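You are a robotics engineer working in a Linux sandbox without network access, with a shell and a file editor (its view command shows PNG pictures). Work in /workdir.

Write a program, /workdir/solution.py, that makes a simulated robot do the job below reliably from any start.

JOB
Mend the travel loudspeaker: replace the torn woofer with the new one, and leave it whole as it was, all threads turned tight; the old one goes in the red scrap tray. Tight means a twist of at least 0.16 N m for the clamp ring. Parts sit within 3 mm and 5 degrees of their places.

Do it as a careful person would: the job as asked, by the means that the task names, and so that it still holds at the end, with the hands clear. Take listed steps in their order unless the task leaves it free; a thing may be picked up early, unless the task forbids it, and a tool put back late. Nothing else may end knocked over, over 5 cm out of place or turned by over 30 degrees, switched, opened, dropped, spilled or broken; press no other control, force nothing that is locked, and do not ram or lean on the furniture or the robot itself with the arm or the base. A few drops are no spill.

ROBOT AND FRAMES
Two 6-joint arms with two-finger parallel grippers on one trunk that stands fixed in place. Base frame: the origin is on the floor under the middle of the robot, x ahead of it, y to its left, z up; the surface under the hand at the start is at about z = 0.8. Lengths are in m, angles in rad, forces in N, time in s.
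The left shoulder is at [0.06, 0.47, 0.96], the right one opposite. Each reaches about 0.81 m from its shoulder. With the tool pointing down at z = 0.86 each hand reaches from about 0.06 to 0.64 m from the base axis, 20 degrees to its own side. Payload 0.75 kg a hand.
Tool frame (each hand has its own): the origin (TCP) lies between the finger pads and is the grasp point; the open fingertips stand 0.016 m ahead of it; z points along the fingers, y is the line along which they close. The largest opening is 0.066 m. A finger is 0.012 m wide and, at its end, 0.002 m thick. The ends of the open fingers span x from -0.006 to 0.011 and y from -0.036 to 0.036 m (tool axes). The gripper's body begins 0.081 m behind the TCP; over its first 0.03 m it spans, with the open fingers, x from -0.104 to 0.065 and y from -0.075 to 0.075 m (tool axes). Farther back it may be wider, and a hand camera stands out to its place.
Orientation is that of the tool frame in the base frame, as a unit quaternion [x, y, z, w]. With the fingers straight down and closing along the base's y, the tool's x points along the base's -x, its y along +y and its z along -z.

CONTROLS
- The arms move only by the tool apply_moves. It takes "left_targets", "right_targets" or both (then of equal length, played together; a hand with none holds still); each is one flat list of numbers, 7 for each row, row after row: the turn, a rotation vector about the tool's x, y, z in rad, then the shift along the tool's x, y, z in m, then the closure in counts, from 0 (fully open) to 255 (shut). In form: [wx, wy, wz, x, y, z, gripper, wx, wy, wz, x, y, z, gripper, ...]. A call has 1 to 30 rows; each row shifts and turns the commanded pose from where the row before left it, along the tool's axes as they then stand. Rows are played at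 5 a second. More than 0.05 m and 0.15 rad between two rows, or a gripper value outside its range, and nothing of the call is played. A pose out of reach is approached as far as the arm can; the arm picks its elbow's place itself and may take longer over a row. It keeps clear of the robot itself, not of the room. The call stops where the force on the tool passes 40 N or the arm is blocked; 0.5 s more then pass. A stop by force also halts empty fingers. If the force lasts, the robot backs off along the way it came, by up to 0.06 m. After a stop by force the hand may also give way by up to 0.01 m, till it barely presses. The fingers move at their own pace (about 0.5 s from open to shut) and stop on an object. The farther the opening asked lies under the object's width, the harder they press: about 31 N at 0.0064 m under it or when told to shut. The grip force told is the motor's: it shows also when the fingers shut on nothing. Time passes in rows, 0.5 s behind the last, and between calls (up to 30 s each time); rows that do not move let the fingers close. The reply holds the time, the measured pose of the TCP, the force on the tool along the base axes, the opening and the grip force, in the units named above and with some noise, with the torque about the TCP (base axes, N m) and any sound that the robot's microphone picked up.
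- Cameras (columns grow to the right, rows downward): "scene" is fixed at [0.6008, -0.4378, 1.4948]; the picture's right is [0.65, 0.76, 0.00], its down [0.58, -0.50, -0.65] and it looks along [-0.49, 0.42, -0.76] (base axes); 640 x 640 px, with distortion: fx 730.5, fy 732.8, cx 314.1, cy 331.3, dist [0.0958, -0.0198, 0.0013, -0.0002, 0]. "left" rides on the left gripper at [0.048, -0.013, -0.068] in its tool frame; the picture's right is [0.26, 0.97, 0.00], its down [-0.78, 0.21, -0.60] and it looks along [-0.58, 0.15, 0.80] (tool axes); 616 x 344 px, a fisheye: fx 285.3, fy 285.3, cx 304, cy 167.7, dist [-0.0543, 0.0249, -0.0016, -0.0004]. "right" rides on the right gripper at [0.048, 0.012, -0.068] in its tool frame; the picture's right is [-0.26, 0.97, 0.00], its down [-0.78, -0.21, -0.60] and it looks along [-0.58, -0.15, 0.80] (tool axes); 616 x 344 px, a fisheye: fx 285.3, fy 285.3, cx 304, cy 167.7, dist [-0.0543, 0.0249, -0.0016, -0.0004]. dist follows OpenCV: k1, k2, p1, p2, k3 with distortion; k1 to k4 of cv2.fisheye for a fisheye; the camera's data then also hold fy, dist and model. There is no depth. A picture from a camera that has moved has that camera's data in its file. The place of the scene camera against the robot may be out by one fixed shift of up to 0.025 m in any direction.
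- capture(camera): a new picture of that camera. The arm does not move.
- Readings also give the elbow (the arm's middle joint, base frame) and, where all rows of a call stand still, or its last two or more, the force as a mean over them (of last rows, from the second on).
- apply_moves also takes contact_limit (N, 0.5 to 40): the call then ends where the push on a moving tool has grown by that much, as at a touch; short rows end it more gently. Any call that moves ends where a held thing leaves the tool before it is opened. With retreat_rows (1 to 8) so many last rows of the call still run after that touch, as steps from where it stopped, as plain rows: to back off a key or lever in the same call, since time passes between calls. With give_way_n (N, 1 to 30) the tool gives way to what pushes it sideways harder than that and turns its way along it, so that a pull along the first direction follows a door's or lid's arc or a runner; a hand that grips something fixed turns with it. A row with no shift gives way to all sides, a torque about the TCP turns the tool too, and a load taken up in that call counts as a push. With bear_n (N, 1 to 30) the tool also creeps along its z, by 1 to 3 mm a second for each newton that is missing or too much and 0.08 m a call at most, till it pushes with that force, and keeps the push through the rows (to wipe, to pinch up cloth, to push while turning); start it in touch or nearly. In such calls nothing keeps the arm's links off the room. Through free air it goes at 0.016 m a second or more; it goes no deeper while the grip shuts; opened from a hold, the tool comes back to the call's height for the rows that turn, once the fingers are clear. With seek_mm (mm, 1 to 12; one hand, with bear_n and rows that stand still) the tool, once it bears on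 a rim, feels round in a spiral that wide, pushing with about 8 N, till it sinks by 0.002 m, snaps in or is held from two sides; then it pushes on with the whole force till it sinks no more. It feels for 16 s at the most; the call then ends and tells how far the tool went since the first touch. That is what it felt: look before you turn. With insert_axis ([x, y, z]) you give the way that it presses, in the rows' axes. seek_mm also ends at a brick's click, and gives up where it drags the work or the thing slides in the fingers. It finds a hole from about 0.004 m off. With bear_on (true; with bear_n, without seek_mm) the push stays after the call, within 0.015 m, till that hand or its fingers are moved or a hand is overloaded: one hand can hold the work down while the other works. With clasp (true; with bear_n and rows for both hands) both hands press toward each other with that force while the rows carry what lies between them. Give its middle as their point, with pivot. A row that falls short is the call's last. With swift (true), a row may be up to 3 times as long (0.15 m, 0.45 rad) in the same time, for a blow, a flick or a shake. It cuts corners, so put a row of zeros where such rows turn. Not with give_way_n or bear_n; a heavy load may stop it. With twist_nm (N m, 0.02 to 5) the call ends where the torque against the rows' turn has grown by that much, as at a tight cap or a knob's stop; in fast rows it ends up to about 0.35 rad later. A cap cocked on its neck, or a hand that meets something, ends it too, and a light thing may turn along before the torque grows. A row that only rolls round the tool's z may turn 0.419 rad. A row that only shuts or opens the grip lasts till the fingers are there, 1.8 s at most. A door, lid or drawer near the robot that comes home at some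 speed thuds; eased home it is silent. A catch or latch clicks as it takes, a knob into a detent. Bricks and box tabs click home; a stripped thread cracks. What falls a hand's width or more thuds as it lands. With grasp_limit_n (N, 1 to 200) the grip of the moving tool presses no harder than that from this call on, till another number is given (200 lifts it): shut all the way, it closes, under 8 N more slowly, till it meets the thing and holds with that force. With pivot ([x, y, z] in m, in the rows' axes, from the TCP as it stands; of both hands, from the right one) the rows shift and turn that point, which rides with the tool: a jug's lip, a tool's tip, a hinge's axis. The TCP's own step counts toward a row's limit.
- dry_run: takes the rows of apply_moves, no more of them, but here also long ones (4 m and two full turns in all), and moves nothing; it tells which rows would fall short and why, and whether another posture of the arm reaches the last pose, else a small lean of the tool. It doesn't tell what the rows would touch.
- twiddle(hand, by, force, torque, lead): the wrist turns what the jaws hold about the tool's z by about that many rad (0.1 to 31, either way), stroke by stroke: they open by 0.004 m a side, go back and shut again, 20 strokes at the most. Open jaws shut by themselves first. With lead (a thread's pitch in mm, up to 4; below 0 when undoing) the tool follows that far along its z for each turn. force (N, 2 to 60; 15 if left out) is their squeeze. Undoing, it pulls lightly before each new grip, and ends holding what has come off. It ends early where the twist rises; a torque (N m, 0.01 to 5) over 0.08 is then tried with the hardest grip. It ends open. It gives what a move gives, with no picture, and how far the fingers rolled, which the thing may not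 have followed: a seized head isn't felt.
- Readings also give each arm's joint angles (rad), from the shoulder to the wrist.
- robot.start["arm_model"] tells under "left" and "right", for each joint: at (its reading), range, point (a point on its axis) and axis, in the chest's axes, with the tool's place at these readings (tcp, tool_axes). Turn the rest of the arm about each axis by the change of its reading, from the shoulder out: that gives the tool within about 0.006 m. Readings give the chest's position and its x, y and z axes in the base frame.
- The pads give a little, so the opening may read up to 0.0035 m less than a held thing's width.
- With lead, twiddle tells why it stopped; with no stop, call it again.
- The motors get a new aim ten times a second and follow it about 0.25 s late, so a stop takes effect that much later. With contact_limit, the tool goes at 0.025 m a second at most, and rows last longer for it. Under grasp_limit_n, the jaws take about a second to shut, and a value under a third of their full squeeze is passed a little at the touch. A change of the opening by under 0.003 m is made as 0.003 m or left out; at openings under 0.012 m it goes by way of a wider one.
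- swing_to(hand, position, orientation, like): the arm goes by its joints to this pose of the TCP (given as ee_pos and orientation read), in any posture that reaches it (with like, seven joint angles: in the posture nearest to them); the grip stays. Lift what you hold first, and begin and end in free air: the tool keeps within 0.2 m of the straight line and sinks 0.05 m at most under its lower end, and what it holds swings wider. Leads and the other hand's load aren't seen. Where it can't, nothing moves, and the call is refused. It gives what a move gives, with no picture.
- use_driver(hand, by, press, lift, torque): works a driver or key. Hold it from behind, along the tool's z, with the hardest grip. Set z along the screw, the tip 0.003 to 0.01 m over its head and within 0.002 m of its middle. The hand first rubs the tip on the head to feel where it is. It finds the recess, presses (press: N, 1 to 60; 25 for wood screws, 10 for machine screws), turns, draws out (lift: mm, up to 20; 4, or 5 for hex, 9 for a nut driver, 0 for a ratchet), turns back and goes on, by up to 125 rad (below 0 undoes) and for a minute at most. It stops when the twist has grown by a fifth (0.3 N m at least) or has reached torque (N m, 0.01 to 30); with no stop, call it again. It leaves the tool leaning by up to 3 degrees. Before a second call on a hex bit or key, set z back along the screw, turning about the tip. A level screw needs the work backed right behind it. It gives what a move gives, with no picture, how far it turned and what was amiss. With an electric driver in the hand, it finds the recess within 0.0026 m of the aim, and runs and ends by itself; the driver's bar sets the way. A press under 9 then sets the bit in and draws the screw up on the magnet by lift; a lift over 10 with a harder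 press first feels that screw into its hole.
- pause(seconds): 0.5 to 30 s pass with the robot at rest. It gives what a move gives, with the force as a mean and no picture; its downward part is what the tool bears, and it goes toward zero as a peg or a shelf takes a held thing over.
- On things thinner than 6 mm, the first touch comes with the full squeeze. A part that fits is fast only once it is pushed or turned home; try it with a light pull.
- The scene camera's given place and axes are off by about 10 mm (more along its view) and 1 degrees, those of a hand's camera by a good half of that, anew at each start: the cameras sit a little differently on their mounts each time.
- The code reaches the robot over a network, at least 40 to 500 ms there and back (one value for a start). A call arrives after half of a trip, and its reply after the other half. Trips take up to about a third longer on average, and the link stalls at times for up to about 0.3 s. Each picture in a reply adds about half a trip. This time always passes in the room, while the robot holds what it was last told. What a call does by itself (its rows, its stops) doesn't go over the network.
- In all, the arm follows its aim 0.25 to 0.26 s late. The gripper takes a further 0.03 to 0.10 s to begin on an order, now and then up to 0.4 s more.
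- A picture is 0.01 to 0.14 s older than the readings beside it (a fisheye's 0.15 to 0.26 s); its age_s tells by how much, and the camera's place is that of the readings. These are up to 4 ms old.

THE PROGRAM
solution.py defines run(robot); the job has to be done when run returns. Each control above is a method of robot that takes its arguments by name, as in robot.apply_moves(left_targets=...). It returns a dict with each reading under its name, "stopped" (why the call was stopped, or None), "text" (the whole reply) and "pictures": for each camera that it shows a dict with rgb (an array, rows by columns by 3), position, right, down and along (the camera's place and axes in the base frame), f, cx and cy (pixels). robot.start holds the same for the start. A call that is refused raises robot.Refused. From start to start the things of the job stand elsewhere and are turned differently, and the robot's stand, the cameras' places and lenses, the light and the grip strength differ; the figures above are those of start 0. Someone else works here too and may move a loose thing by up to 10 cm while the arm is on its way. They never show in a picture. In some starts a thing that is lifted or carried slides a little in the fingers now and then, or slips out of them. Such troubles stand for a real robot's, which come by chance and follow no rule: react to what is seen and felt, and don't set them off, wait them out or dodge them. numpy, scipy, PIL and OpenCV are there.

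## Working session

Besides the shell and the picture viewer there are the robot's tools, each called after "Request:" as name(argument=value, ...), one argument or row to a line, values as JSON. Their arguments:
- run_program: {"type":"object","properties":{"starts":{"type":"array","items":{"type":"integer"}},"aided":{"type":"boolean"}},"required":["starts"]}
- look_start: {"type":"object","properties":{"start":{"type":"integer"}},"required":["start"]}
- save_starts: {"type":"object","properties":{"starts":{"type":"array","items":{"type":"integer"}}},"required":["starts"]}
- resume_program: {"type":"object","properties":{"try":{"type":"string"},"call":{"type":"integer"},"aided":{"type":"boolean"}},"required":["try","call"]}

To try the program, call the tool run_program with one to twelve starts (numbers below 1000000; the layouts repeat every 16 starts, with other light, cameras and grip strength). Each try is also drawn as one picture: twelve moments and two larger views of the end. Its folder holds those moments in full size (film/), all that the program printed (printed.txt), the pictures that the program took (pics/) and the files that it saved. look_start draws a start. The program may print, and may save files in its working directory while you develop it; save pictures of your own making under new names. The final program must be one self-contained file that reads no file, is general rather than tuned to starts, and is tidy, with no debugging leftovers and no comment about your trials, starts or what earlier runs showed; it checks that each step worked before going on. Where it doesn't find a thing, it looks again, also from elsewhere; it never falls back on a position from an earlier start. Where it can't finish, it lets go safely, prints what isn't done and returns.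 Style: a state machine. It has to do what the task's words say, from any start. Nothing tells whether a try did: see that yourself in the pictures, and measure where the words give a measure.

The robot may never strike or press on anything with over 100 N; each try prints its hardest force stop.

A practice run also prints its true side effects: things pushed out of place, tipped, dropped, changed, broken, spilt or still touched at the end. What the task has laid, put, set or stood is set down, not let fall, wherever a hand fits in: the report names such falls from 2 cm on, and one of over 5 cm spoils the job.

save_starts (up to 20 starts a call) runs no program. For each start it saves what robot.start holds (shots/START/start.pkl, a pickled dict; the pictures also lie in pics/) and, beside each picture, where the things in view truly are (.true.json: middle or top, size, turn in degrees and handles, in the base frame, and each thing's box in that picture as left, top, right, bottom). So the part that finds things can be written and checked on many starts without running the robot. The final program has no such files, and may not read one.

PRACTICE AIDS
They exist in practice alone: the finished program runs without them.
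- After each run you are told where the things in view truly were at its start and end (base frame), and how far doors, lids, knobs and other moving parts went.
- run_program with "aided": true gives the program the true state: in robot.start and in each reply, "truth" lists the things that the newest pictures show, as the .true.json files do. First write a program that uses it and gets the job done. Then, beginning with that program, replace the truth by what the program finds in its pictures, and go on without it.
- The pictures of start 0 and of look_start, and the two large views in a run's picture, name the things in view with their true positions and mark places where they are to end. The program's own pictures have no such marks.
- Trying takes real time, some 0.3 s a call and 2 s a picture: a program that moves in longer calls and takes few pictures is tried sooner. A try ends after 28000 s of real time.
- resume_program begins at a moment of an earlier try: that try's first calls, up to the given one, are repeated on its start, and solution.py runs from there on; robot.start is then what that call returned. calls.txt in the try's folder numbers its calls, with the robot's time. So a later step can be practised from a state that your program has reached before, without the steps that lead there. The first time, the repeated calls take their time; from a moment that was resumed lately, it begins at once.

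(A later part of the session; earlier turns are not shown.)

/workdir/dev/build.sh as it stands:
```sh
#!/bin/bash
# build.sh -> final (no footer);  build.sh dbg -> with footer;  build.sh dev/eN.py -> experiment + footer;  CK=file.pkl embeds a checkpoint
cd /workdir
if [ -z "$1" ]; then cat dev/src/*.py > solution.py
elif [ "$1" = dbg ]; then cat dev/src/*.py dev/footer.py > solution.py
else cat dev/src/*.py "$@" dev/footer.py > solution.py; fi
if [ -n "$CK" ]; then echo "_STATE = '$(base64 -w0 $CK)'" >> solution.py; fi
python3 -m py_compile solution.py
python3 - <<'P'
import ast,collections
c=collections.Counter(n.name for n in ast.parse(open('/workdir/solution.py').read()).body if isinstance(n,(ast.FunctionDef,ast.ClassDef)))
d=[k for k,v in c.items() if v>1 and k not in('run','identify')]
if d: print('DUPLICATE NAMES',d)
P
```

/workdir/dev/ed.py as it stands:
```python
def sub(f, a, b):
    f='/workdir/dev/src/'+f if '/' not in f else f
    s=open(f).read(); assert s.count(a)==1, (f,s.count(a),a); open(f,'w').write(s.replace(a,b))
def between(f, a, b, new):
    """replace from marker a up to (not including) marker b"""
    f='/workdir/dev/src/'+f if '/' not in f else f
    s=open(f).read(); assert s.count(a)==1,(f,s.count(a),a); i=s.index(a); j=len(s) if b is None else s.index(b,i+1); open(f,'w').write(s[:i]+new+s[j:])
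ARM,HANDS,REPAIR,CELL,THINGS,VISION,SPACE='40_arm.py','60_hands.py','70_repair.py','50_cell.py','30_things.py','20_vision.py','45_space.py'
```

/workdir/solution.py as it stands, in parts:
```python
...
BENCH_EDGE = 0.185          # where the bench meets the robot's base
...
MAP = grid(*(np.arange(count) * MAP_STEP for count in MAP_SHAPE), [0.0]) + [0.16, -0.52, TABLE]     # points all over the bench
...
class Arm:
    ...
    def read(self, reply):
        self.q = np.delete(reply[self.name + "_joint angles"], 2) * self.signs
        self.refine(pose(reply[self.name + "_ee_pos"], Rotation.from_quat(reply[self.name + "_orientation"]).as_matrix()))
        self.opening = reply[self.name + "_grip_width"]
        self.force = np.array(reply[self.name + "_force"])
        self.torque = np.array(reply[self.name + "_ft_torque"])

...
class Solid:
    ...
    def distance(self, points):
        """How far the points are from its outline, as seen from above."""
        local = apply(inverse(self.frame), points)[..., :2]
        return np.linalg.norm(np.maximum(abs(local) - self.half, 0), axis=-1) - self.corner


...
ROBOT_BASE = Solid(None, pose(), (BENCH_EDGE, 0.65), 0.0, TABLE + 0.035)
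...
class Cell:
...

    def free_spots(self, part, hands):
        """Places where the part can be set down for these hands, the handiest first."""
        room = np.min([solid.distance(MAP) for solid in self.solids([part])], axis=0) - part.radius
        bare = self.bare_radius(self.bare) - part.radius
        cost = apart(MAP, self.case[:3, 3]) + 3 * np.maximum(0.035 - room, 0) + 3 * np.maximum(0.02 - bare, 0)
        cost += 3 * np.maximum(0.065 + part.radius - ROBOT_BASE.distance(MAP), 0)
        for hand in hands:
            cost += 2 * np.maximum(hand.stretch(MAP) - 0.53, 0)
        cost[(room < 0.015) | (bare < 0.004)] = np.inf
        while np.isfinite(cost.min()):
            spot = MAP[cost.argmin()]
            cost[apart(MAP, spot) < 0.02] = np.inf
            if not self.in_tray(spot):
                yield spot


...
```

```bash
cd /workdir; grep -n "BENCH_EDGE\|^MAP" dev/src/*.py; python3 - <<'P'
exec(open('dev/ed.py').read())
sub(CELL, """        cost += 3 * np.maximum(0.065 + part.radius - ROBOT_BASE.distance(MAP), 0)
""", """        cost += 3 * np.maximum(self.near_edge() + 0.05 + part.radius - MAP[:, 0], 0)
""")
sub(CELL, """    def free_spots(self, part, hands):
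""", """    def near_edge(self):
        \"\"\"How far ahead of the robot the bench was seen to begin.\"\"\"
        return max(np.percentile(MAP[self.bare, 0], 1) if self.bare.any() else 0.0, BENCH_EDGE + 0.015)

    def free_spots(self, part, hands):
""")
P
dev/build.sh; wc -l solution.py; diff solution.py dev/solution_v087.py | head -150
```

```text
dev/src/35_strays.py:16:BENCH_EDGE = 0.185          # where the bench meets the robot's base
dev/src/35_strays.py:19:MAP_STEP = 0.004
dev/src/35_strays.py:20:MAP_SHAPE = (140, 260)
dev/src/35_strays.py:21:MAP = grid(*(np.arange(count) * MAP_STEP for count in MAP_SHAPE), [0.0]) + [0.16, -0.52, TABLE]     # points all over the bench
dev/src/35_strays.py:160:    places = places[places[:, 0] > min(BENCH_EDGE, centre[0])]
dev/src/50_cell.py:6:ROBOT_BASE = Solid(None, pose(), (BENCH_EDGE, 0.65), 0.0, TABLE + 0.035)
2547 solution.py
1268,1273d1267
< def pinch_pose(part, frame, axes):
<     """The tool's pose with the fingers round the middle of a fallen part, their tips just above what it lies on."""
<     middle = middle_of(part, frame)
<     return placed(middle, axes, TIP - Z * (middle[2] - foot_of(part, frame) - 0.005))
< 
< 
1492,1495d1485
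<     def near_edge(self):
<         """How far ahead of the robot the bench was seen to begin."""
<         return max(np.percentile(MAP[self.bare, 0], 1) if self.bare.any() else 0.0, BENCH_EDGE + 0.015)
< 
1501c1491
<         cost += 3 * np.maximum(self.near_edge() + 0.05 + part.radius - MAP[:, 0], 0)
---
>         cost += 3 * np.maximum(0.065 + part.radius - ROBOT_BASE.distance(MAP), 0)
1538,1546d1527
< def by_ease(stances):
<     return sorted(filter(None, stances), key=lambda stance: stance.cost)
< 
< 
< def opening_for(part, frame):
<     """For a fallen part the fingers open no wider than they must."""
<     return WIDEST if upright(frame) else min(2 * part.radius + 0.012, WIDEST)
< 
< 
1591c1572
<         """Stances round the part, the easiest first."""
---
>         """Stances round the part, the easiest first. For a fallen part the fingers open no wider than they must."""
1595,1604c1576,1578
<         tools = [grasp_pose(part, frame, hand_axes(*angles)) for angles in grid(headings, leans)]
<         return by_ease(self.stance(tool, solids, opening_for(part, frame)) for tool in tools)
< 
<     def pinches(self, part, frame):
<         """Stances round a fallen part from any side, rather with a finger at either end of it than askew."""
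<         tools = [pinch_pose(part, frame, hand_axes(*angles)) for angles in grid(HEADINGS, FULL_LEANS)]
<         found = by_ease(self.stance(tool, self.cell.obstacles(part, frame), opening_for(part, frame)) for tool in tools)
<         for stance in found:
<             stance.cost += 3 * abs((stance.tool[:2, :2].T @ frame[:2, 2]).prod())
<         return found
---
>         opening = WIDEST if upright(frame) else min(2 * part.radius + 0.012, WIDEST)
>         found = [self.stance(grasp_pose(part, frame, hand_axes(*angles)), solids, opening) for angles in grid(headings, leans)]
>         return sorted(filter(None, found), key=lambda stance: stance.cost)
1714c1688
<         seen = see_part(view, self.part, self.load(), 0.008, 0.006, 3)
---
>         seen = see_part(view, self.part, self.load(), 0.008, 0.002, 3)
1759d1732
<             self.cell.map_bench(views[-1])
1768c1741
<     def reach_for(self, part, stance, tool_for=grasp_pose):
---
>     def reach_for(self, part, stance):
1780c1753
<         self.move(shifted(tool_for(part, frame, axes), back * (depth + 0.007)), rest=1)
---
>         self.move(shifted(grasp_pose(part, frame, axes), back * (depth + 0.007)), rest=1)
1784c1757
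<         grasp = tool_for(part, frame, axes)
---
>         grasp = grasp_pose(part, frame, axes)
1919,1933d1891
< def plan_drag(cell, part):
<     """A stance round a fallen part, and a shift straight over the bench that brings it into the open; or None."""
<     frame, solids = cell.frames[part], cell.solids([part])
<     start, shares = middle_of(part, frame) * [1, 1, 0] + Z * TABLE, np.linspace(0, 1, 5)[1:, None]
<     pinches = by_ease(pinch for hand in cell.hands for pinch in hand.pinches(part, frame))[:10]
<     shifts = [spot - start for spot in cell.free_spots(part, [pinch.hand for pinch in pinches[:1]])
<               if 0.02 < apart(start, spot) < 0.09]
<     for shift in sorted(shifts, key=lambda shift: not can_be_righted(cell, part, shifted(frame, shift))):
<         if min(solid.distance(start + shares * shift).min() for solid in solids) > part.radius - 0.004:
<             for pinch in pinches:
<                 if all(pinch.hand.stance(shifted(pinch.tool, way), solids, 2 * part.radius) for way in shares * shift):
<                     return pinch, shift
<     return None
< 
< 
2206,2221c2164
<         self.drag_clear(part)
< 
<     def drag_clear(self, part):
<         """Draw a part that lies too near something out into the open, in a light grip."""
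<         plan = plan_drag(self.cell, part)
<         if plan is None:
<             raise Trouble(f"no hand can take the {part.name} as it lies")
<         stance, shift = plan
<         hand = stance.hand
<         hand.other.park()
<         frame = hand.reach_for(part, stance, pinch_pose)
<         self.cell.frames[part], self.cell.where[part] = shifted(frame, shift), Place.UNKNOWN
<         hand.set_opening(0.0, force=4)
<         hand.move(shifted(hand.tool(), shift), 0.005, rest=1)
<         hand.loosen()
<         hand.rise()
---
>         raise Trouble(f"no hand can take the {part.name} as it lies")
```

Request:
run_program(
  starts=[112,113,114,115,116,117,118,119,120,121,122,123],
)

```text
start 112: the program ran to its end; ended at 694 s after 405 calls; force stops 0; side effects: none; picture: runs/090_start112/film.png
truly, at the start (base frame, m): travel loudspeaker middle [0.365, -0.234, 0.824], turned -85.0 degrees; new woofer middle [0.265, -0.139, 0.812], turned -158.0 degrees; clamp ring middle [0.362, -0.203, 0.851], turned -85.0 degrees; round grille middle [0.362, -0.203, 0.852], turned -85.0 degrees; torn woofer middle [0.362, -0.203, 0.843], turned -85.0 degrees; red scrap tray top [0.319, 0.005, 0.804], turned -20.0 degrees; screw tray middle [0.55, -0.455, 0.804], turned -90.0 degrees; scrap tray middle [0.319, 0.005, 0.812], turned -20.0 degrees
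truly, at the end (base frame, m): travel loudspeaker middle [0.356, -0.208, 0.824], turned -86.0 degrees; new woofer middle [0.354, -0.176, 0.843], turned 179.0 degrees; clamp ring middle [0.354, -0.177, 0.851], turned -41.0 degrees; round grille middle [0.354, -0.177, 0.852], turned -87.0 degrees; torn woofer middle [0.319, 0.007, 0.816], turned -60.0 degrees; red scrap tray top [0.319, 0.005, 0.804], turned -20.0 degrees; screw tray middle [0.55, -0.455, 0.804], turned -90.0 degrees; battery link middle [0.574, -0.489, 0.804], turned -82.0 degrees; right-channel speaker middle [0.652, -0.442, 0.805], turned -90.0 degrees; port board middle [0.682, -0.592, 0.817], turned -90.0 degrees; laptop middle [0.613, -0.75, 0.813], turned -90.0 degrees
truly, parts that move: glue drying box power key slides from 0 (shut) to 2 (open) mm: -0 at the start, -0 to -0 on the way, -0 at the end
The loudspeaker is mended.

start 113: the program ran to its end; ended at 773 s after 402 calls; force stops 0; side effects: none; picture: runs/090_start113/film.png
truly, at the start (base frame, m): travel loudspeaker middle [0.316, -0.037, 0.824], turned -57.0 degrees; new woofer middle [0.266, -0.24, 0.812], turned 141.0 degrees; clamp ring middle [0.299, -0.011, 0.851], turned -57.0 degrees; round grille middle [0.299, -0.011, 0.852], turned -57.0 degrees; torn woofer middle [0.299, -0.011, 0.843], turned -57.0 degrees; red scrap tray top [0.29, 0.14, 0.804], turned -87.0 degrees; scrap tray middle [0.29, 0.14, 0.812], turned -87.0 degrees; index card middle [0.54, 0.165, 0.801], turned 0.0 degrees; bottom cover middle [0.601, -0.1, 0.802], turned -88.0 degrees; screw tray middle [0.55, -0.405, 0.804], turned -90.0 degrees; fault note middle [0.61, 0.02, 0.802], turned -82.0 degrees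; rubber stamp middle [0.645, 0.135, 0.833], turned -90.0 degrees; right-channel speaker middle [0.652, -0.392, 0.805], turned -90.0 degrees; ink pad middle [0.7, 0.195, 0.805], turned -90.0 degrees
truly, at the end (base frame, m): travel loudspeaker middle [0.315, -0.038, 0.824], turned -59.0 degrees; new woofer middle [0.299, -0.011, 0.843], turned 143.0 degrees; clamp ring middle [0.299, -0.011, 0.851], turned -29.0 degrees; round grille middle [0.299, -0.011, 0.852], turned -59.0 degrees; torn woofer middle [0.292, 0.137, 0.816], turned -60.0 degrees; red scrap tray top [0.291, 0.139, 0.804], turned -87.0 degrees; screw tray middle [0.55, -0.405, 0.804], turned -90.0 degrees; battery link middle [0.574, -0.439, 0.804], turned -82.0 degrees; right-channel speaker middle [0.652, -0.392, 0.805], turned -90.0 degrees; laptop middle [0.613, -0.7, 0.813], turned -90.0 degrees; port board middle [0.682, -0.542, 0.817], turned -90.0 degrees; scrap tray middle [0.291, 0.139, 0.812], turned -87.0 degrees; laptop lid middle [0.611, -0.7, 0.802], turned to -0.0 degrees (shut 0.0, open 125.0); index card middle [0.54, 0.165, 0.801], turned 0.0 degrees
truly, parts that move: laptop lid turns from 0 (shut) to 125 (open) degrees: -0 at the start, -0 to -0 on the way, -0 at the end; glue drying box power key slides from 0 (shut) to 2 (open) mm: -0 at the start, -0 to -0 on the way, -0 at the end
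The loudspeaker is mended.

start 114: the program ran to its end; ended at 687 s after 400 calls; force stops 0; side effects: none; picture: runs/090_start114/film.png
truly, at the start (base frame, m): travel loudspeaker middle [0.403, -0.09, 0.824], turned -89.0 degrees; new woofer middle [0.324, -0.034, 0.812], turned -145.0 degrees; clamp ring middle [0.403, -0.059, 0.851], turned -89.0 degrees; round grille middle [0.403, -0.059, 0.852], turned -89.0 degrees; torn woofer middle [0.403, -0.059, 0.843], turned -89.0 degrees; red scrap tray top [0.32, 0.127, 0.804], turned 135.0 degrees; scrap tray middle [0.32, 0.127, 0.812], turned 135.0 degrees
truly, at the end (base frame, m): travel loudspeaker middle [0.403, -0.089, 0.824], turned -90.0 degrees; new woofer middle [0.403, -0.057, 0.843], turned -168.0 degrees; clamp ring middle [0.403, -0.058, 0.851], turned -79.0 degrees; round grille middle [0.403, -0.058, 0.852], turned -89.0 degrees; torn woofer middle [0.321, 0.125, 0.816], turned 29.0 degrees; red scrap tray top [0.32, 0.127, 0.804], turned 135.0 degrees; screw tray middle [0.6, -0.355, 0.804], turned -90.0 degrees; battery link middle [0.624, -0.389, 0.804], turned -82.0 degrees; laptop middle [0.663, -0.65, 0.813], turned -90.0 degrees; scrap tray middle [0.32, 0.127, 0.812], turned 135.0 degrees; index card middle [0.59, 0.215, 0.801], turned 0.0 degrees; laptop lid middle [0.661, -0.65, 0.802], turned to -0.0 degrees (shut 0.0, open 125.0); right-channel speaker middle [0.702, -0.342, 0.805], turned -90.0 degrees; port board middle [0.732, -0.492, 0.817], turned -90.0 degrees
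truly, parts that move: laptop lid turns from 0 (shut) to 125 (open) degrees: -0 at the start, -0 to -0 on the way, -0 at the end; glue drying box power key slides from 0 (shut) to 2 (open) mm: -0 at the start, -0 to -0 on the way, -0 at the end
The loudspeaker is mended.

start 115: the program ran to its end; ended at 586 s after 377 calls; force stops 0; side effects: none; picture: runs/090_start115/film.png
truly, at the start (base frame, m): travel loudspeaker middle [0.392, 0.09, 0.824], turned -43.0 degrees; new woofer middle [0.422, -0.028, 0.812], turned -83.0 degrees; clamp ring middle [0.369, 0.111, 0.851], turned -43.0 degrees; round grille middle [0.369, 0.111, 0.852], turned -43.0 degrees; torn woofer middle [0.369, 0.111, 0.843], turned -43.0 degrees; red scrap tray top [0.34, 0.24, 0.804], turned -87.0 degrees; scrap tray middle [0.34, 0.24, 0.812], turned -87.0 degrees; index card middle [0.59, 0.265, 0.801], turned 0.0 degrees; bottom cover middle [0.651, 0.0, 0.802], turned -88.0 degrees; screw tray middle [0.6, -0.305, 0.804], turned -90.0 degrees; fault note middle [0.66, 0.12, 0.802], turned -82.0 degrees; rubber stamp middle [0.695, 0.235, 0.833], turned -90.0 degrees
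truly, at the end (base frame, m): travel loudspeaker middle [0.42, 0.084, 0.824], turned -34.0 degrees; new woofer middle [0.395, 0.102, 0.843], turned 3.0 degrees; clamp ring middle [0.395, 0.101, 0.853], turned 144.0 degrees; round grille middle [0.453, 0.165, 0.81], turned -31.0 degrees; torn woofer middle [0.342, 0.24, 0.816], turned -31.0 degrees; red scrap tray top [0.34, 0.24, 0.804], turned -87.0 degrees; scrap tray middle [0.34, 0.24, 0.812], turned -87.0 degrees; screw tray middle [0.6, -0.305, 0.804], turned -90.0 degrees; index card middle [0.59, 0.265, 0.801], turned 0.0 degrees; battery link middle [0.624, -0.339, 0.804], turned -82.0 degrees; laptop middle [0.663, -0.6, 0.813], turned -90.0 degrees; board screw middle [0.614, -0.278, 0.805], turned -50.0 degrees; board screw middle [0.63, -0.282, 0.805], turned 30.0 degrees; board screw middle [0.614, -0.259, 0.805], turned -90.0 degrees; laptop lid middle [0.661, -0.6, 0.802], turned to -0.0 degrees (shut 0.0, open 125.0); board screw middle [0.63, -0.263, 0.805], turned -10.0 degrees
truly, parts that move: laptop lid turns from 0 (shut) to 125 (open) degrees: -0 at the start, -0 to -0 on the way, -0 at the end; glue drying box power key slides from 0 (shut) to 2 (open) mm: -0 at the start, -0 to -0 on the way, -0 at the end
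turn the clamp ring tight: the speaker has moved
turn the clamp ring tight: the speaker has moved
turn the clamp ring tight: the speaker has moved
turn the clamp ring tight: the speaker has moved
turn the clamp ring tight: the speaker has moved
turn the clamp ring tight: the speaker has moved
Not done: turn the clamp ring tight; set the grille on; press the grille home; check the work.

start 116: the program ran to its end; ended at 744 s after 423 calls; force stops 0; side effects: none; picture: runs/090_start116/film.png
truly, at the start (base frame, m): travel loudspeaker middle [0.527, 0.093, 0.824], turned -115.0 degrees; new woofer middle [0.39, -0.08, 0.812], turned -119.0 degrees; clamp ring middle [0.54, 0.121, 0.851], turned -115.0 degrees; round grille middle [0.54, 0.121, 0.852], turned -115.0 degrees; torn woofer middle [0.54, 0.121, 0.843], turned -115.0 degrees; red scrap tray top [0.44, 0.24, 0.804], turned -87.0 degrees; scrap tray middle [0.44, 0.24, 0.812], turned -87.0 degrees
truly, at the end (base frame, m): travel loudspeaker middle [0.525, 0.091, 0.824], turned -117.0 degrees; new woofer middle [0.539, 0.118, 0.843], turned -73.0 degrees; clamp ring middle [0.539, 0.119, 0.851], turned -80.0 degrees; round grille middle [0.539, 0.119, 0.852], turned -115.0 degrees; torn woofer middle [0.443, 0.239, 0.816], turned -73.0 degrees; red scrap tray top [0.441, 0.239, 0.804], turned -87.0 degrees; scrap tray middle [0.441, 0.239, 0.812], turned -87.0 degrees
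truly, parts that move: glue drying box power key slides from 0 (shut) to 2 (open) mm: -0 at the start, -0 to -0 on the way, -0 at the end
The loudspeaker is mended.

start 117: the program ran to its end; ended at 652 s after 388 calls; force stops 0; side effects: none; picture: runs/090_start117/film.png
truly, at the start (base frame, m): travel loudspeaker middle [0.327, -0.013, 0.824], turned -65.0 degrees; new woofer middle [0.236, -0.193, 0.812], turned -7.0 degrees; clamp ring middle [0.314, 0.015, 0.851], turned -65.0 degrees; round grille middle [0.314, 0.015, 0.852], turned -65.0 degrees; torn woofer middle [0.314, 0.015, 0.843], turned -65.0 degrees; red scrap tray top [0.29, 0.19, 0.804], turned -87.0 degrees; scrap tray middle [0.29, 0.19, 0.812], turned -87.0 degrees; bottom cover middle [0.601, -0.05, 0.802], turned -88.0 degrees; index card middle [0.54, 0.215, 0.801], turned 0.0 degrees; screw tray middle [0.55, -0.355, 0.804], turned -90.0 degrees; fault note middle [0.61, 0.07, 0.802], turned -82.0 degrees; battery link middle [0.574, -0.389, 0.804], turned -82.0 degrees; right-channel speaker middle [0.652, -0.342, 0.805], turned -90.0 degrees; rubber stamp middle [0.645, 0.185, 0.833], turned -90.0 degrees
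truly, at the end (base frame, m): travel loudspeaker middle [0.327, -0.009, 0.824], turned -61.0 degrees; new woofer middle [0.312, 0.018, 0.843], turned 4.0 degrees; clamp ring middle [0.312, 0.018, 0.851], turned -75.0 degrees; round grille middle [0.312, 0.018, 0.852], turned -59.0 degrees; torn woofer middle [0.291, 0.188, 0.816], turned -29.0 degrees; red scrap tray top [0.291, 0.189, 0.804], turned -87.0 degrees; screw tray middle [0.55, -0.355, 0.804], turned -90.0 degrees; battery link middle [0.574, -0.389, 0.804], turned -82.0 degrees; laptop middle [0.613, -0.65, 0.813], turned -90.0 degrees; scrap tray middle [0.291, 0.189, 0.812], turned -87.0 degrees; laptop lid middle [0.611, -0.65, 0.802], turned to -0.0 degrees (shut 0.0, open 125.0); right-channel speaker middle [0.652, -0.342, 0.805], turned -90.0 degrees; port board middle [0.682, -0.492, 0.817], turned -90.0 degrees; index card middle [0.54, 0.215, 0.801], turned 0.0 degrees; left-channel speaker middle [0.634, -0.703, 0.825], turned -59.0 degrees
truly, parts that move: laptop lid turns from 0 (shut) to 125 (open) degrees: -0 at the start, -0 to -0 on the way, -0 at the end; glue drying box power key slides from 0 (shut) to 2 (open) mm: -0 at the start, -0 to -0 on the way, -0 at the end
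The loudspeaker is mended.

start 118: the program ran to its end; ended at 798 s after 396 calls; force stops 0; side effects: none; picture: runs/090_start118/film.png
truly, at the start (base frame, m): travel loudspeaker middle [0.36, -0.161, 0.824], turned -75.0 degrees; new woofer middle [0.262, -0.065, 0.812], turned 167.0 degrees; clamp ring middle [0.352, -0.132, 0.851], turned -75.0 degrees; round grille middle [0.352, -0.132, 0.852], turned -75.0 degrees; torn woofer middle [0.352, -0.132, 0.843], turned -75.0 degrees; red scrap tray top [0.326, 0.034, 0.804], turned 96.0 degrees; scrap tray middle [0.326, 0.034, 0.812], turned 96.0 degrees; screw tray middle [0.55, -0.355, 0.804], turned -90.0 degrees; battery link middle [0.574, -0.389, 0.804], turned -82.0 degrees; right-channel speaker middle [0.652, -0.342, 0.805], turned -90.0 degrees; port board middle [0.682, -0.492, 0.817], turned -90.0 degrees; five point driver middle [0.775, -0.331, 0.872], turned -90.0 degrees; cross driver middle [0.776, -0.367, 0.872], turned -90.0 degrees; star driver middle [0.775, -0.295, 0.872], turned -90.0 degrees; index card middle [0.54, 0.215, 0.801], turned 0.0 degrees; flat driver middle [0.776, -0.404, 0.872], turned -90.0 degrees
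truly, at the end (base frame, m): travel loudspeaker middle [0.359, -0.161, 0.824], turned -74.0 degrees; new woofer middle [0.351, -0.131, 0.843], turned 156.0 degrees; clamp ring middle [0.351, -0.131, 0.851], turned -68.0 degrees; round grille middle [0.351, -0.131, 0.852], turned -74.0 degrees; torn woofer middle [0.329, 0.039, 0.816], turned -60.0 degrees; red scrap tray top [0.326, 0.035, 0.804], turned 96.0 degrees; screw tray middle [0.55, -0.355, 0.804], turned -90.0 degrees; laptop middle [0.613, -0.65, 0.813], turned -90.0 degrees; laptop lid middle [0.611, -0.65, 0.802], turned to -0.0 degrees (shut 0.0, open 125.0); index card middle [0.54, 0.215, 0.801], turned 0.0 degrees; port board middle [0.682, -0.492, 0.817], turned -90.0 degrees; right-channel speaker middle [0.652, -0.342, 0.805], turned -90.0 degrees; left-channel speaker middle [0.634, -0.703, 0.825], turned -59.0 degrees
truly, parts that move: laptop lid turns from 0 (shut) to 125 (open) degrees: -0 at the start, -0 to -0 on the way, -0 at the end; glue drying box lid turns from 0 (shut) to 100 (open) degrees: -0 at the start, -0 to -0 on the way, -0 at the end
The loudspeaker is mended.

start 119: the program ran to its end; ended at 703 s after 396 calls; force stops 0; side effects: none; picture: runs/090_start119/film.png
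truly, at the start (base frame, m): travel loudspeaker middle [0.281, -0.079, 0.824], turned -51.0 degrees; new woofer middle [0.247, -0.197, 0.812], turned 12.0 degrees; clamp ring middle [0.261, -0.055, 0.851], turned -51.0 degrees; round grille middle [0.261, -0.055, 0.852], turned -51.0 degrees; torn woofer middle [0.261, -0.055, 0.843], turned -51.0 degrees; red scrap tray top [0.29, 0.14, 0.804], turned -87.0 degrees; scrap tray middle [0.29, 0.14, 0.812], turned -87.0 degrees; index card middle [0.54, 0.165, 0.801], turned 0.0 degrees; fault note middle [0.61, 0.02, 0.802], turned -82.0 degrees; rubber stamp middle [0.645, 0.135, 0.833], turned -90.0 degrees; bottom cover middle [0.601, -0.1, 0.802], turned -88.0 degrees; ink pad middle [0.7, 0.195, 0.805], turned -90.0 degrees
truly, at the end (base frame, m): travel loudspeaker middle [0.282, -0.081, 0.824], turned -52.0 degrees; new woofer middle [0.263, -0.056, 0.843], turned 20.0 degrees; clamp ring middle [0.263, -0.057, 0.851], turned -82.0 degrees; round grille middle [0.263, -0.057, 0.852], turned -51.0 degrees; torn woofer middle [0.292, 0.138, 0.816], turned -119.0 degrees; red scrap tray top [0.29, 0.14, 0.804], turned -87.0 degrees; screw tray middle [0.55, -0.405, 0.804], turned -90.0 degrees; battery link middle [0.574, -0.439, 0.804], turned -82.0 degrees; right-channel speaker middle [0.652, -0.392, 0.805], turned -90.0 degrees; laptop middle [0.613, -0.7, 0.813], turned -90.0 degrees; scrap tray middle [0.29, 0.14, 0.812], turned -87.0 degrees; port board middle [0.682, -0.542, 0.817], turned -90.0 degrees; laptop lid middle [0.611, -0.7, 0.802], turned to -0.0 degrees (shut 0.0, open 125.0); index card middle [0.54, 0.165, 0.801], turned 0.0 degrees
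truly, parts that move: laptop lid turns from 0 (shut) to 125 (open) degrees: -0 at the start, -0 to -0 on the way, -0 at the end; glue drying box power key slides from 0 (shut) to 2 (open) mm: -0 at the start, -0 to -0 on the way, -0 at the end
set the clamp ring on its thread: the clamp ring stands elsewhere than planned for
The loudspeaker is mended.

start 120: the program ran to its end; ended at 692 s after 417 calls; force stops 0; side effects: none; picture: runs/090_start120/film.png
truly, at the start (base frame, m): travel loudspeaker middle [0.359, -0.045, 0.824], turned -19.0 degrees; new woofer middle [0.354, -0.183, 0.812], turned 61.0 degrees; clamp ring middle [0.33, -0.035, 0.851], turned -19.0 degrees; round grille middle [0.33, -0.035, 0.852], turned -19.0 degrees; torn woofer middle [0.33, -0.035, 0.843], turned -19.0 degrees; red scrap tray top [0.29, 0.19, 0.804], turned -87.0 degrees; scrap tray middle [0.29, 0.19, 0.812], turned -87.0 degrees; index card middle [0.54, 0.215, 0.801], turned 0.0 degrees; screw tray middle [0.55, -0.355, 0.804], turned -90.0 degrees; fault note middle [0.61, 0.07, 0.802], turned -82.0 degrees; bottom cover middle [0.601, -0.05, 0.802], turned -88.0 degrees; battery link middle [0.574, -0.389, 0.804], turned -82.0 degrees; rubber stamp middle [0.645, 0.185, 0.833], turned -90.0 degrees; right-channel speaker middle [0.652, -0.342, 0.805], turned -90.0 degrees; star driver middle [0.775, -0.295, 0.872], turned -90.0 degrees; ink pad middle [0.7, 0.245, 0.805], turned -90.0 degrees
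truly, at the end (base frame, m): travel loudspeaker middle [0.358, -0.044, 0.824], turned -19.0 degrees; new woofer middle [0.329, -0.033, 0.843], turned 71.0 degrees; clamp ring middle [0.329, -0.034, 0.851], turned 82.0 degrees; round grille middle [0.329, -0.034, 0.852], turned -19.0 degrees; torn woofer middle [0.292, 0.189, 0.816], turned -120.0 degrees; red scrap tray top [0.29, 0.19, 0.804], turned -87.0 degrees; screw tray middle [0.55, -0.355, 0.804], turned -90.0 degrees; battery link middle [0.574, -0.389, 0.804], turned -82.0 degrees; laptop middle [0.613, -0.65, 0.813], turned -90.0 degrees; scrap tray middle [0.29, 0.19, 0.812], turned -87.0 degrees; laptop lid middle [0.611, -0.65, 0.802], turned to -0.0 degrees (shut 0.0, open 125.0); right-channel speaker middle [0.652, -0.342, 0.805], turned -90.0 degrees; port board middle [0.682, -0.492, 0.817], turned -90.0 degrees; index card middle [0.54, 0.215, 0.801], turned 0.0 degrees; left-channel speaker middle [0.634, -0.703, 0.825], turned -59.0 degrees
truly, parts that move: laptop lid turns from 0 (shut) to 125 (open) degrees: -0 at the start, -0 to -0 on the way, -0 at the end
set the grille on: the grille is not where it was
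The loudspeaker is mended.

start 121: the program ran to its end; ended at 1136 s after 683 calls; force stops 0; side effects: none; picture: runs/090_start121/film.png
truly, at the start (base frame, m): travel loudspeaker middle [0.503, 0.066, 0.824], turned -94.0 degrees; new woofer middle [0.41, -0.142, 0.812], turned 23.0 degrees; clamp ring middle [0.505, 0.097, 0.851], turned -94.0 degrees; round grille middle [0.505, 0.097, 0.852], turned -94.0 degrees; torn woofer middle [0.505, 0.097, 0.843], turned -94.0 degrees; red scrap tray top [0.39, 0.19, 0.804], turned -87.0 degrees; scrap tray middle [0.39, 0.19, 0.812], turned -87.0 degrees; bottom cover middle [0.701, -0.05, 0.802], turned -88.0 degrees
truly, at the end (base frame, m): travel loudspeaker middle [0.489, 0.079, 0.824], turned -94.0 degrees; new woofer middle [0.491, 0.11, 0.843], turned 107.0 degrees; clamp ring middle [0.49, 0.11, 0.851], turned 10.0 degrees; round grille middle [0.49, 0.11, 0.852], turned -93.0 degrees; torn woofer middle [0.393, 0.187, 0.816], turned -60.0 degrees; red scrap tray top [0.392, 0.189, 0.804], turned -87.0 degrees; scrap tray middle [0.392, 0.189, 0.812], turned -87.0 degrees; screw tray middle [0.65, -0.355, 0.804], turned -90.0 degrees; battery link middle [0.674, -0.389, 0.804], turned -82.0 degrees; laptop middle [0.713, -0.65, 0.813], turned -90.0 degrees
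truly, parts that move: glue drying box power key slides from 0 (shut) to 2 (open) mm: -0 at the start, -0 to -0 on the way, -0 at the end
put the new woofer in: the left arm was stopped in row 11 (left hand): the held thing left the tool
put the new woofer in: the left arm was stopped in row 9 (left hand): the held thing left the tool
set the grille on: something is in the left hand's way
The loudspeaker is mended.

start 122: the program ran to its end; ended at 752 s after 382 calls; force stops 0; side effects: none; picture: runs/090_start122/film.png
truly, at the start (base frame, m): travel loudspeaker middle [0.297, -0.164, 0.824], turned -97.0 degrees; new woofer middle [0.456, -0.228, 0.812], turned 34.0 degrees; clamp ring middle [0.3, -0.133, 0.851], turned -97.0 degrees; round grille middle [0.3, -0.133, 0.852], turned -97.0 degrees; torn woofer middle [0.3, -0.133, 0.843], turned -97.0 degrees; red scrap tray top [0.427, -0.083, 0.804], turned 130.0 degrees; scrap tray middle [0.427, -0.083, 0.812], turned 130.0 degrees; screw tray middle [0.6, -0.505, 0.804], turned -90.0 degrees; battery link middle [0.624, -0.539, 0.804], turned -82.0 degrees; right-channel speaker middle [0.702, -0.492, 0.805], turned -90.0 degrees; index card middle [0.59, 0.065, 0.801], turned 0.0 degrees; bottom cover middle [0.651, -0.2, 0.802], turned -88.0 degrees; star driver middle [0.825, -0.445, 0.872], turned -90.0 degrees; fault note middle [0.66, -0.08, 0.802], turned -82.0 degrees; five point driver middle [0.825, -0.481, 0.872], turned -90.0 degrees; cross driver middle [0.826, -0.517, 0.872], turned -90.0 degrees
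truly, at the end (base frame, m): travel loudspeaker middle [0.299, -0.159, 0.824], turned -102.0 degrees; new woofer middle [0.305, -0.129, 0.843], turned 69.0 degrees; clamp ring middle [0.305, -0.129, 0.851], turned -122.0 degrees; round grille middle [0.305, -0.129, 0.852], turned -101.0 degrees; torn woofer middle [0.428, -0.081, 0.816], turned -89.0 degrees; red scrap tray top [0.427, -0.083, 0.804], turned 130.0 degrees; screw tray middle [0.6, -0.505, 0.804], turned -90.0 degrees; battery link middle [0.624, -0.539, 0.804], turned -82.0 degrees; right-channel speaker middle [0.702, -0.492, 0.805], turned -90.0 degrees
truly, parts that move: glue drying box power key slides from 0 (shut) to 2 (open) mm: -0 at the start, -0 to -0 on the way, -0 at the end
The loudspeaker is mended.

start 123: the program ran to its end; ended at 718 s after 380 calls; force stops 0; side effects: none; picture: runs/090_start123/film.png
truly, at the start (base frame, m): travel loudspeaker middle [0.324, 0.084, 0.824], turned -91.0 degrees; new woofer middle [0.441, 0.09, 0.812], turned 147.0 degrees; clamp ring middle [0.324, 0.115, 0.851], turned -91.0 degrees; round grille middle [0.324, 0.115, 0.852], turned -91.0 degrees; torn woofer middle [0.324, 0.115, 0.843], turned -91.0 degrees; red scrap tray top [0.34, 0.24, 0.804], turned -87.0 degrees; scrap tray middle [0.34, 0.24, 0.812], turned -87.0 degrees; index card middle [0.59, 0.265, 0.801], turned 0.0 degrees; bottom cover middle [0.651, 0.0, 0.802], turned -88.0 degrees
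truly, at the end (base frame, m): travel loudspeaker middle [0.323, 0.084, 0.824], turned -91.0 degrees; new woofer middle [0.324, 0.114, 0.843], turned 175.0 degrees; clamp ring middle [0.324, 0.115, 0.851], turned 12.0 degrees; round grille middle [0.324, 0.115, 0.852], turned -91.0 degrees; torn woofer middle [0.341, 0.239, 0.816], turned -60.0 degrees; red scrap tray top [0.341, 0.239, 0.804], turned -87.0 degrees; scrap tray middle [0.341, 0.239, 0.812], turned -87.0 degrees; screw tray middle [0.6, -0.305, 0.804], turned -90.0 degrees; battery link middle [0.624, -0.339, 0.804], turned -82.0 degrees; laptop middle [0.663, -0.6, 0.813], turned -90.0 degrees; index card middle [0.59, 0.265, 0.801], turned 0.0 degrees; board screw middle [0.614, -0.278, 0.805], turned -50.0 degrees; board screw middle [0.63, -0.282, 0.805], turned 30.0 degrees; board screw middle [0.614, -0.259, 0.805], turned -90.0 degrees; laptop lid middle [0.661, -0.6, 0.802], turned to -0.0 degrees (shut 0.0, open 125.0); board screw middle [0.63, -0.263, 0.805], turned -10.0 degrees
truly, parts that move: laptop lid turns from 0 (shut) to 125 (open) degrees: -0 at the start, -0 to -0 on the way, -0 at the end; glue drying box power key slides from 0 (shut) to 2 (open) mm: -0 at the start, -0 to -0 on the way, -0 at the end
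The loudspeaker is mended.
```

```bash
cd /workdir; cp solution.py dev/solution_v090.py; ls runs/090_start115; ls runs/090_start115/pics | tail -40; tail -120 runs/090_start115/calls.txt | cut -c1-150; cat dev/calls.py | head -60
```

```text
calls.txt
film
film.png
pics
printed.txt
solution.py
307_left.json
307_left.png
316_left.json
316_left.png
326_left.json
326_left.png
328_left.json
328_left.png
330_left.json
330_left.png
343_left.json
343_left.png
345_left.json
345_left.png
347_left.json
347_left.png
360_left.json
360_left.png
362_left.json
362_left.png
364_left.json
364_left.png
376_left.json
376_left.png
378_left.json
378_left.png
381_left.json
381_left.png
393_left.json
393_left.png
395_left.json
395_left.png
397_left.json
397_left.png
410_left.json
410_left.png
412_left.json
412_left.png
414_left.json
414_left.png
258 412.1 s apply_moves
259 413.0 s apply_moves
260 413.1 s capture
261 419.8 s apply_moves
262 423.4 s apply_moves
263 424.3 s apply_moves
264 425.3 s apply_moves
265 426.3 s apply_moves
266 427.2 s apply_moves
267 429.2 s apply_moves
268 433.8 s apply_moves
269 433.9 s capture
270 435.2 s apply_moves
271 436.0 s swing_to
272 438.2 s apply_moves
273 439.2 s apply_moves
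274 440.1 s apply_moves
275 442.4 s apply_moves
276 443.4 s apply_moves
277 444.4 s apply_moves
278 444.4 s capture
279 455.1 s apply_moves
280 458.7 s apply_moves
281 459.7 s apply_moves
282 460.6 s apply_moves
283 462.3 s apply_moves
284 463.3 s apply_moves
285 465.3 s apply_moves
286 469.9 s apply_moves
287 469.9 s capture
288 472.9 s apply_moves
289 473.0 s capture
290 476.6 s apply_moves
291 476.6 s capture
292 479.6 s apply_moves
293 480.4 s swing_to
294 481.2 s swing_to
295 482.0 s apply_moves
296 482.8 s apply_moves
297 483.7 s apply_moves
298 484.7 s apply_moves
299 485.7 s apply_moves
300 486.6 s apply_moves
301 487.6 s apply_moves
302 489.4 s apply_moves
303 489.4 s capture
304 492.9 s apply_moves
305 493.0 s capture
306 496.0 s apply_moves
307 496.1 s capture
308 499.4 s apply_moves
309 500.2 s swing_to
310 501.0 s swing_to
311 501.8 s apply_moves
312 502.5 s apply_moves
313 503.5 s apply_moves
314 504.5 s apply_moves
315 505.4 s apply_moves
316 506.4 s apply_moves
317 507.4 s apply_moves
318 509.2 s apply_moves
319 509.2 s capture
320 512.9 s apply_moves
321 512.9 s capture
322 516.0 s apply_moves
323 516.1 s capture
324 519.1 s apply_moves
325 519.9 s swing_to
326 520.7 s swing_to
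327 521.5 s apply_moves
328 522.3 s apply_moves
329 523.2 s apply_moves
330 524.2 s apply_moves
331 525.2 s apply_moves
332 526.1 s apply_moves
333 527.1 s apply_moves
334 528.9 s apply_moves
335 529.0 s capture
336 531.9 s apply_moves
337 532.0 s capture
338 534.9 s apply_moves
339 535.0 s capture
340 538.5 s apply_moves
341 539.3 s swing_to
342 540.0 s swing_to
343 540.8 s apply_moves
344 541.6 s apply_moves
345 542.5 s apply_moves
346 543.5 s apply_moves
347 544.5 s apply_moves
348 545.5 s apply_moves
349 546.4 s apply_moves
350 548.2 s apply_moves
351 548.3 s capture
352 551.8 s apply_moves
353 551.9 s capture
354 555.0 s apply_moves
355 555.1 s capture
356 558.3 s apply_moves
357 559.1 s swing_to
358 559.8 s swing_to
359 560.6 s apply_moves
360 561.4 s apply_moves
361 562.4 s apply_moves
362 563.3 s apply_moves
363 564.3 s apply_moves
364 565.3 s apply_moves
365 566.2 s apply_moves
366 568.0 s apply_moves
367 568.1 s capture
368 571.6 s apply_moves
369 571.6 s capture
370 574.8 s apply_moves
371 574.8 s capture
372 578.6 s apply_moves
373 579.4 s swing_to
374 580.1 s swing_to
375 580.9 s apply_moves
376 581.7 s apply_moves
377 586.3 s apply_moves
# calls.py RUN from to [arm]: compact per-call readings
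import sys,pickle,glob,numpy as np
np.set_printoptions(precision=1,suppress=True,linewidth=220)
d=glob.glob(f'/workdir/runs/{sys.argv[1]}*')[0]; LOG,V=pickle.load(open(d+'/log.pkl','rb'))
first=int(open(d+'/dbg.txt').readline().split()[0][1:]); off=first if first>2 else 0
a,b=int(sys.argv[2]),int(sys.argv[3]); last={}
for i,(m,k,r) in enumerate(LOG,1+off):
    if not a<=i<=b: continue
    if m=='capture':
        T={t['name']:t for t in r.get('truth') or [] if 'centre' in t}
        s=' | '.join(f"{n.split()[-1 if 'woofer' not in n else 0][:5]} {np.round(np.array(T[n]['centre'])*1e3).astype(int)} y{T[n]['yaw']:.0f} t{T[n]['tilt']}" for n in ('travel loudspeaker','round grille','clamp ring','torn woofer','new woofer') if n in T and (last.get(n)!=(T[n]['centre'],T[n]['yaw'])))
        for n in T: last[n]=(T[n]['centre'],T[n].get('yaw'))
        print(i,'look',k['camera'][0],' '.join(s.split())); continue
    arm=sys.argv[4] if len(sys.argv)>4 else k.get('hand') or ('left' if 'left_targets' in k else 'right')
    rows=np.reshape(k.get(arm+'_targets',[]),(-1,7))
    o={x:y for x,y in k.items() if x in('twist_nm','grasp_limit_n')}
    s=f"{i} {m[:5]} {arm[0]} n{len(rows)} t{r['t']:.0f} p{np.array(r[arm+'_ee_pos'])*1e3} q5 {r[arm+'_joint angles'][6]:.2f} F{np.round(r[arm+'_force']).astype(int)} Tz{r[arm+'_ft_torque'][2]:.2f} w{r[arm+'_grip_width']*1e3:.1f} {o or ''} {(r['stopped'] or '')[:60]} {r.get('heard') or ''}"
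    print(' '.join(s.split()))
```

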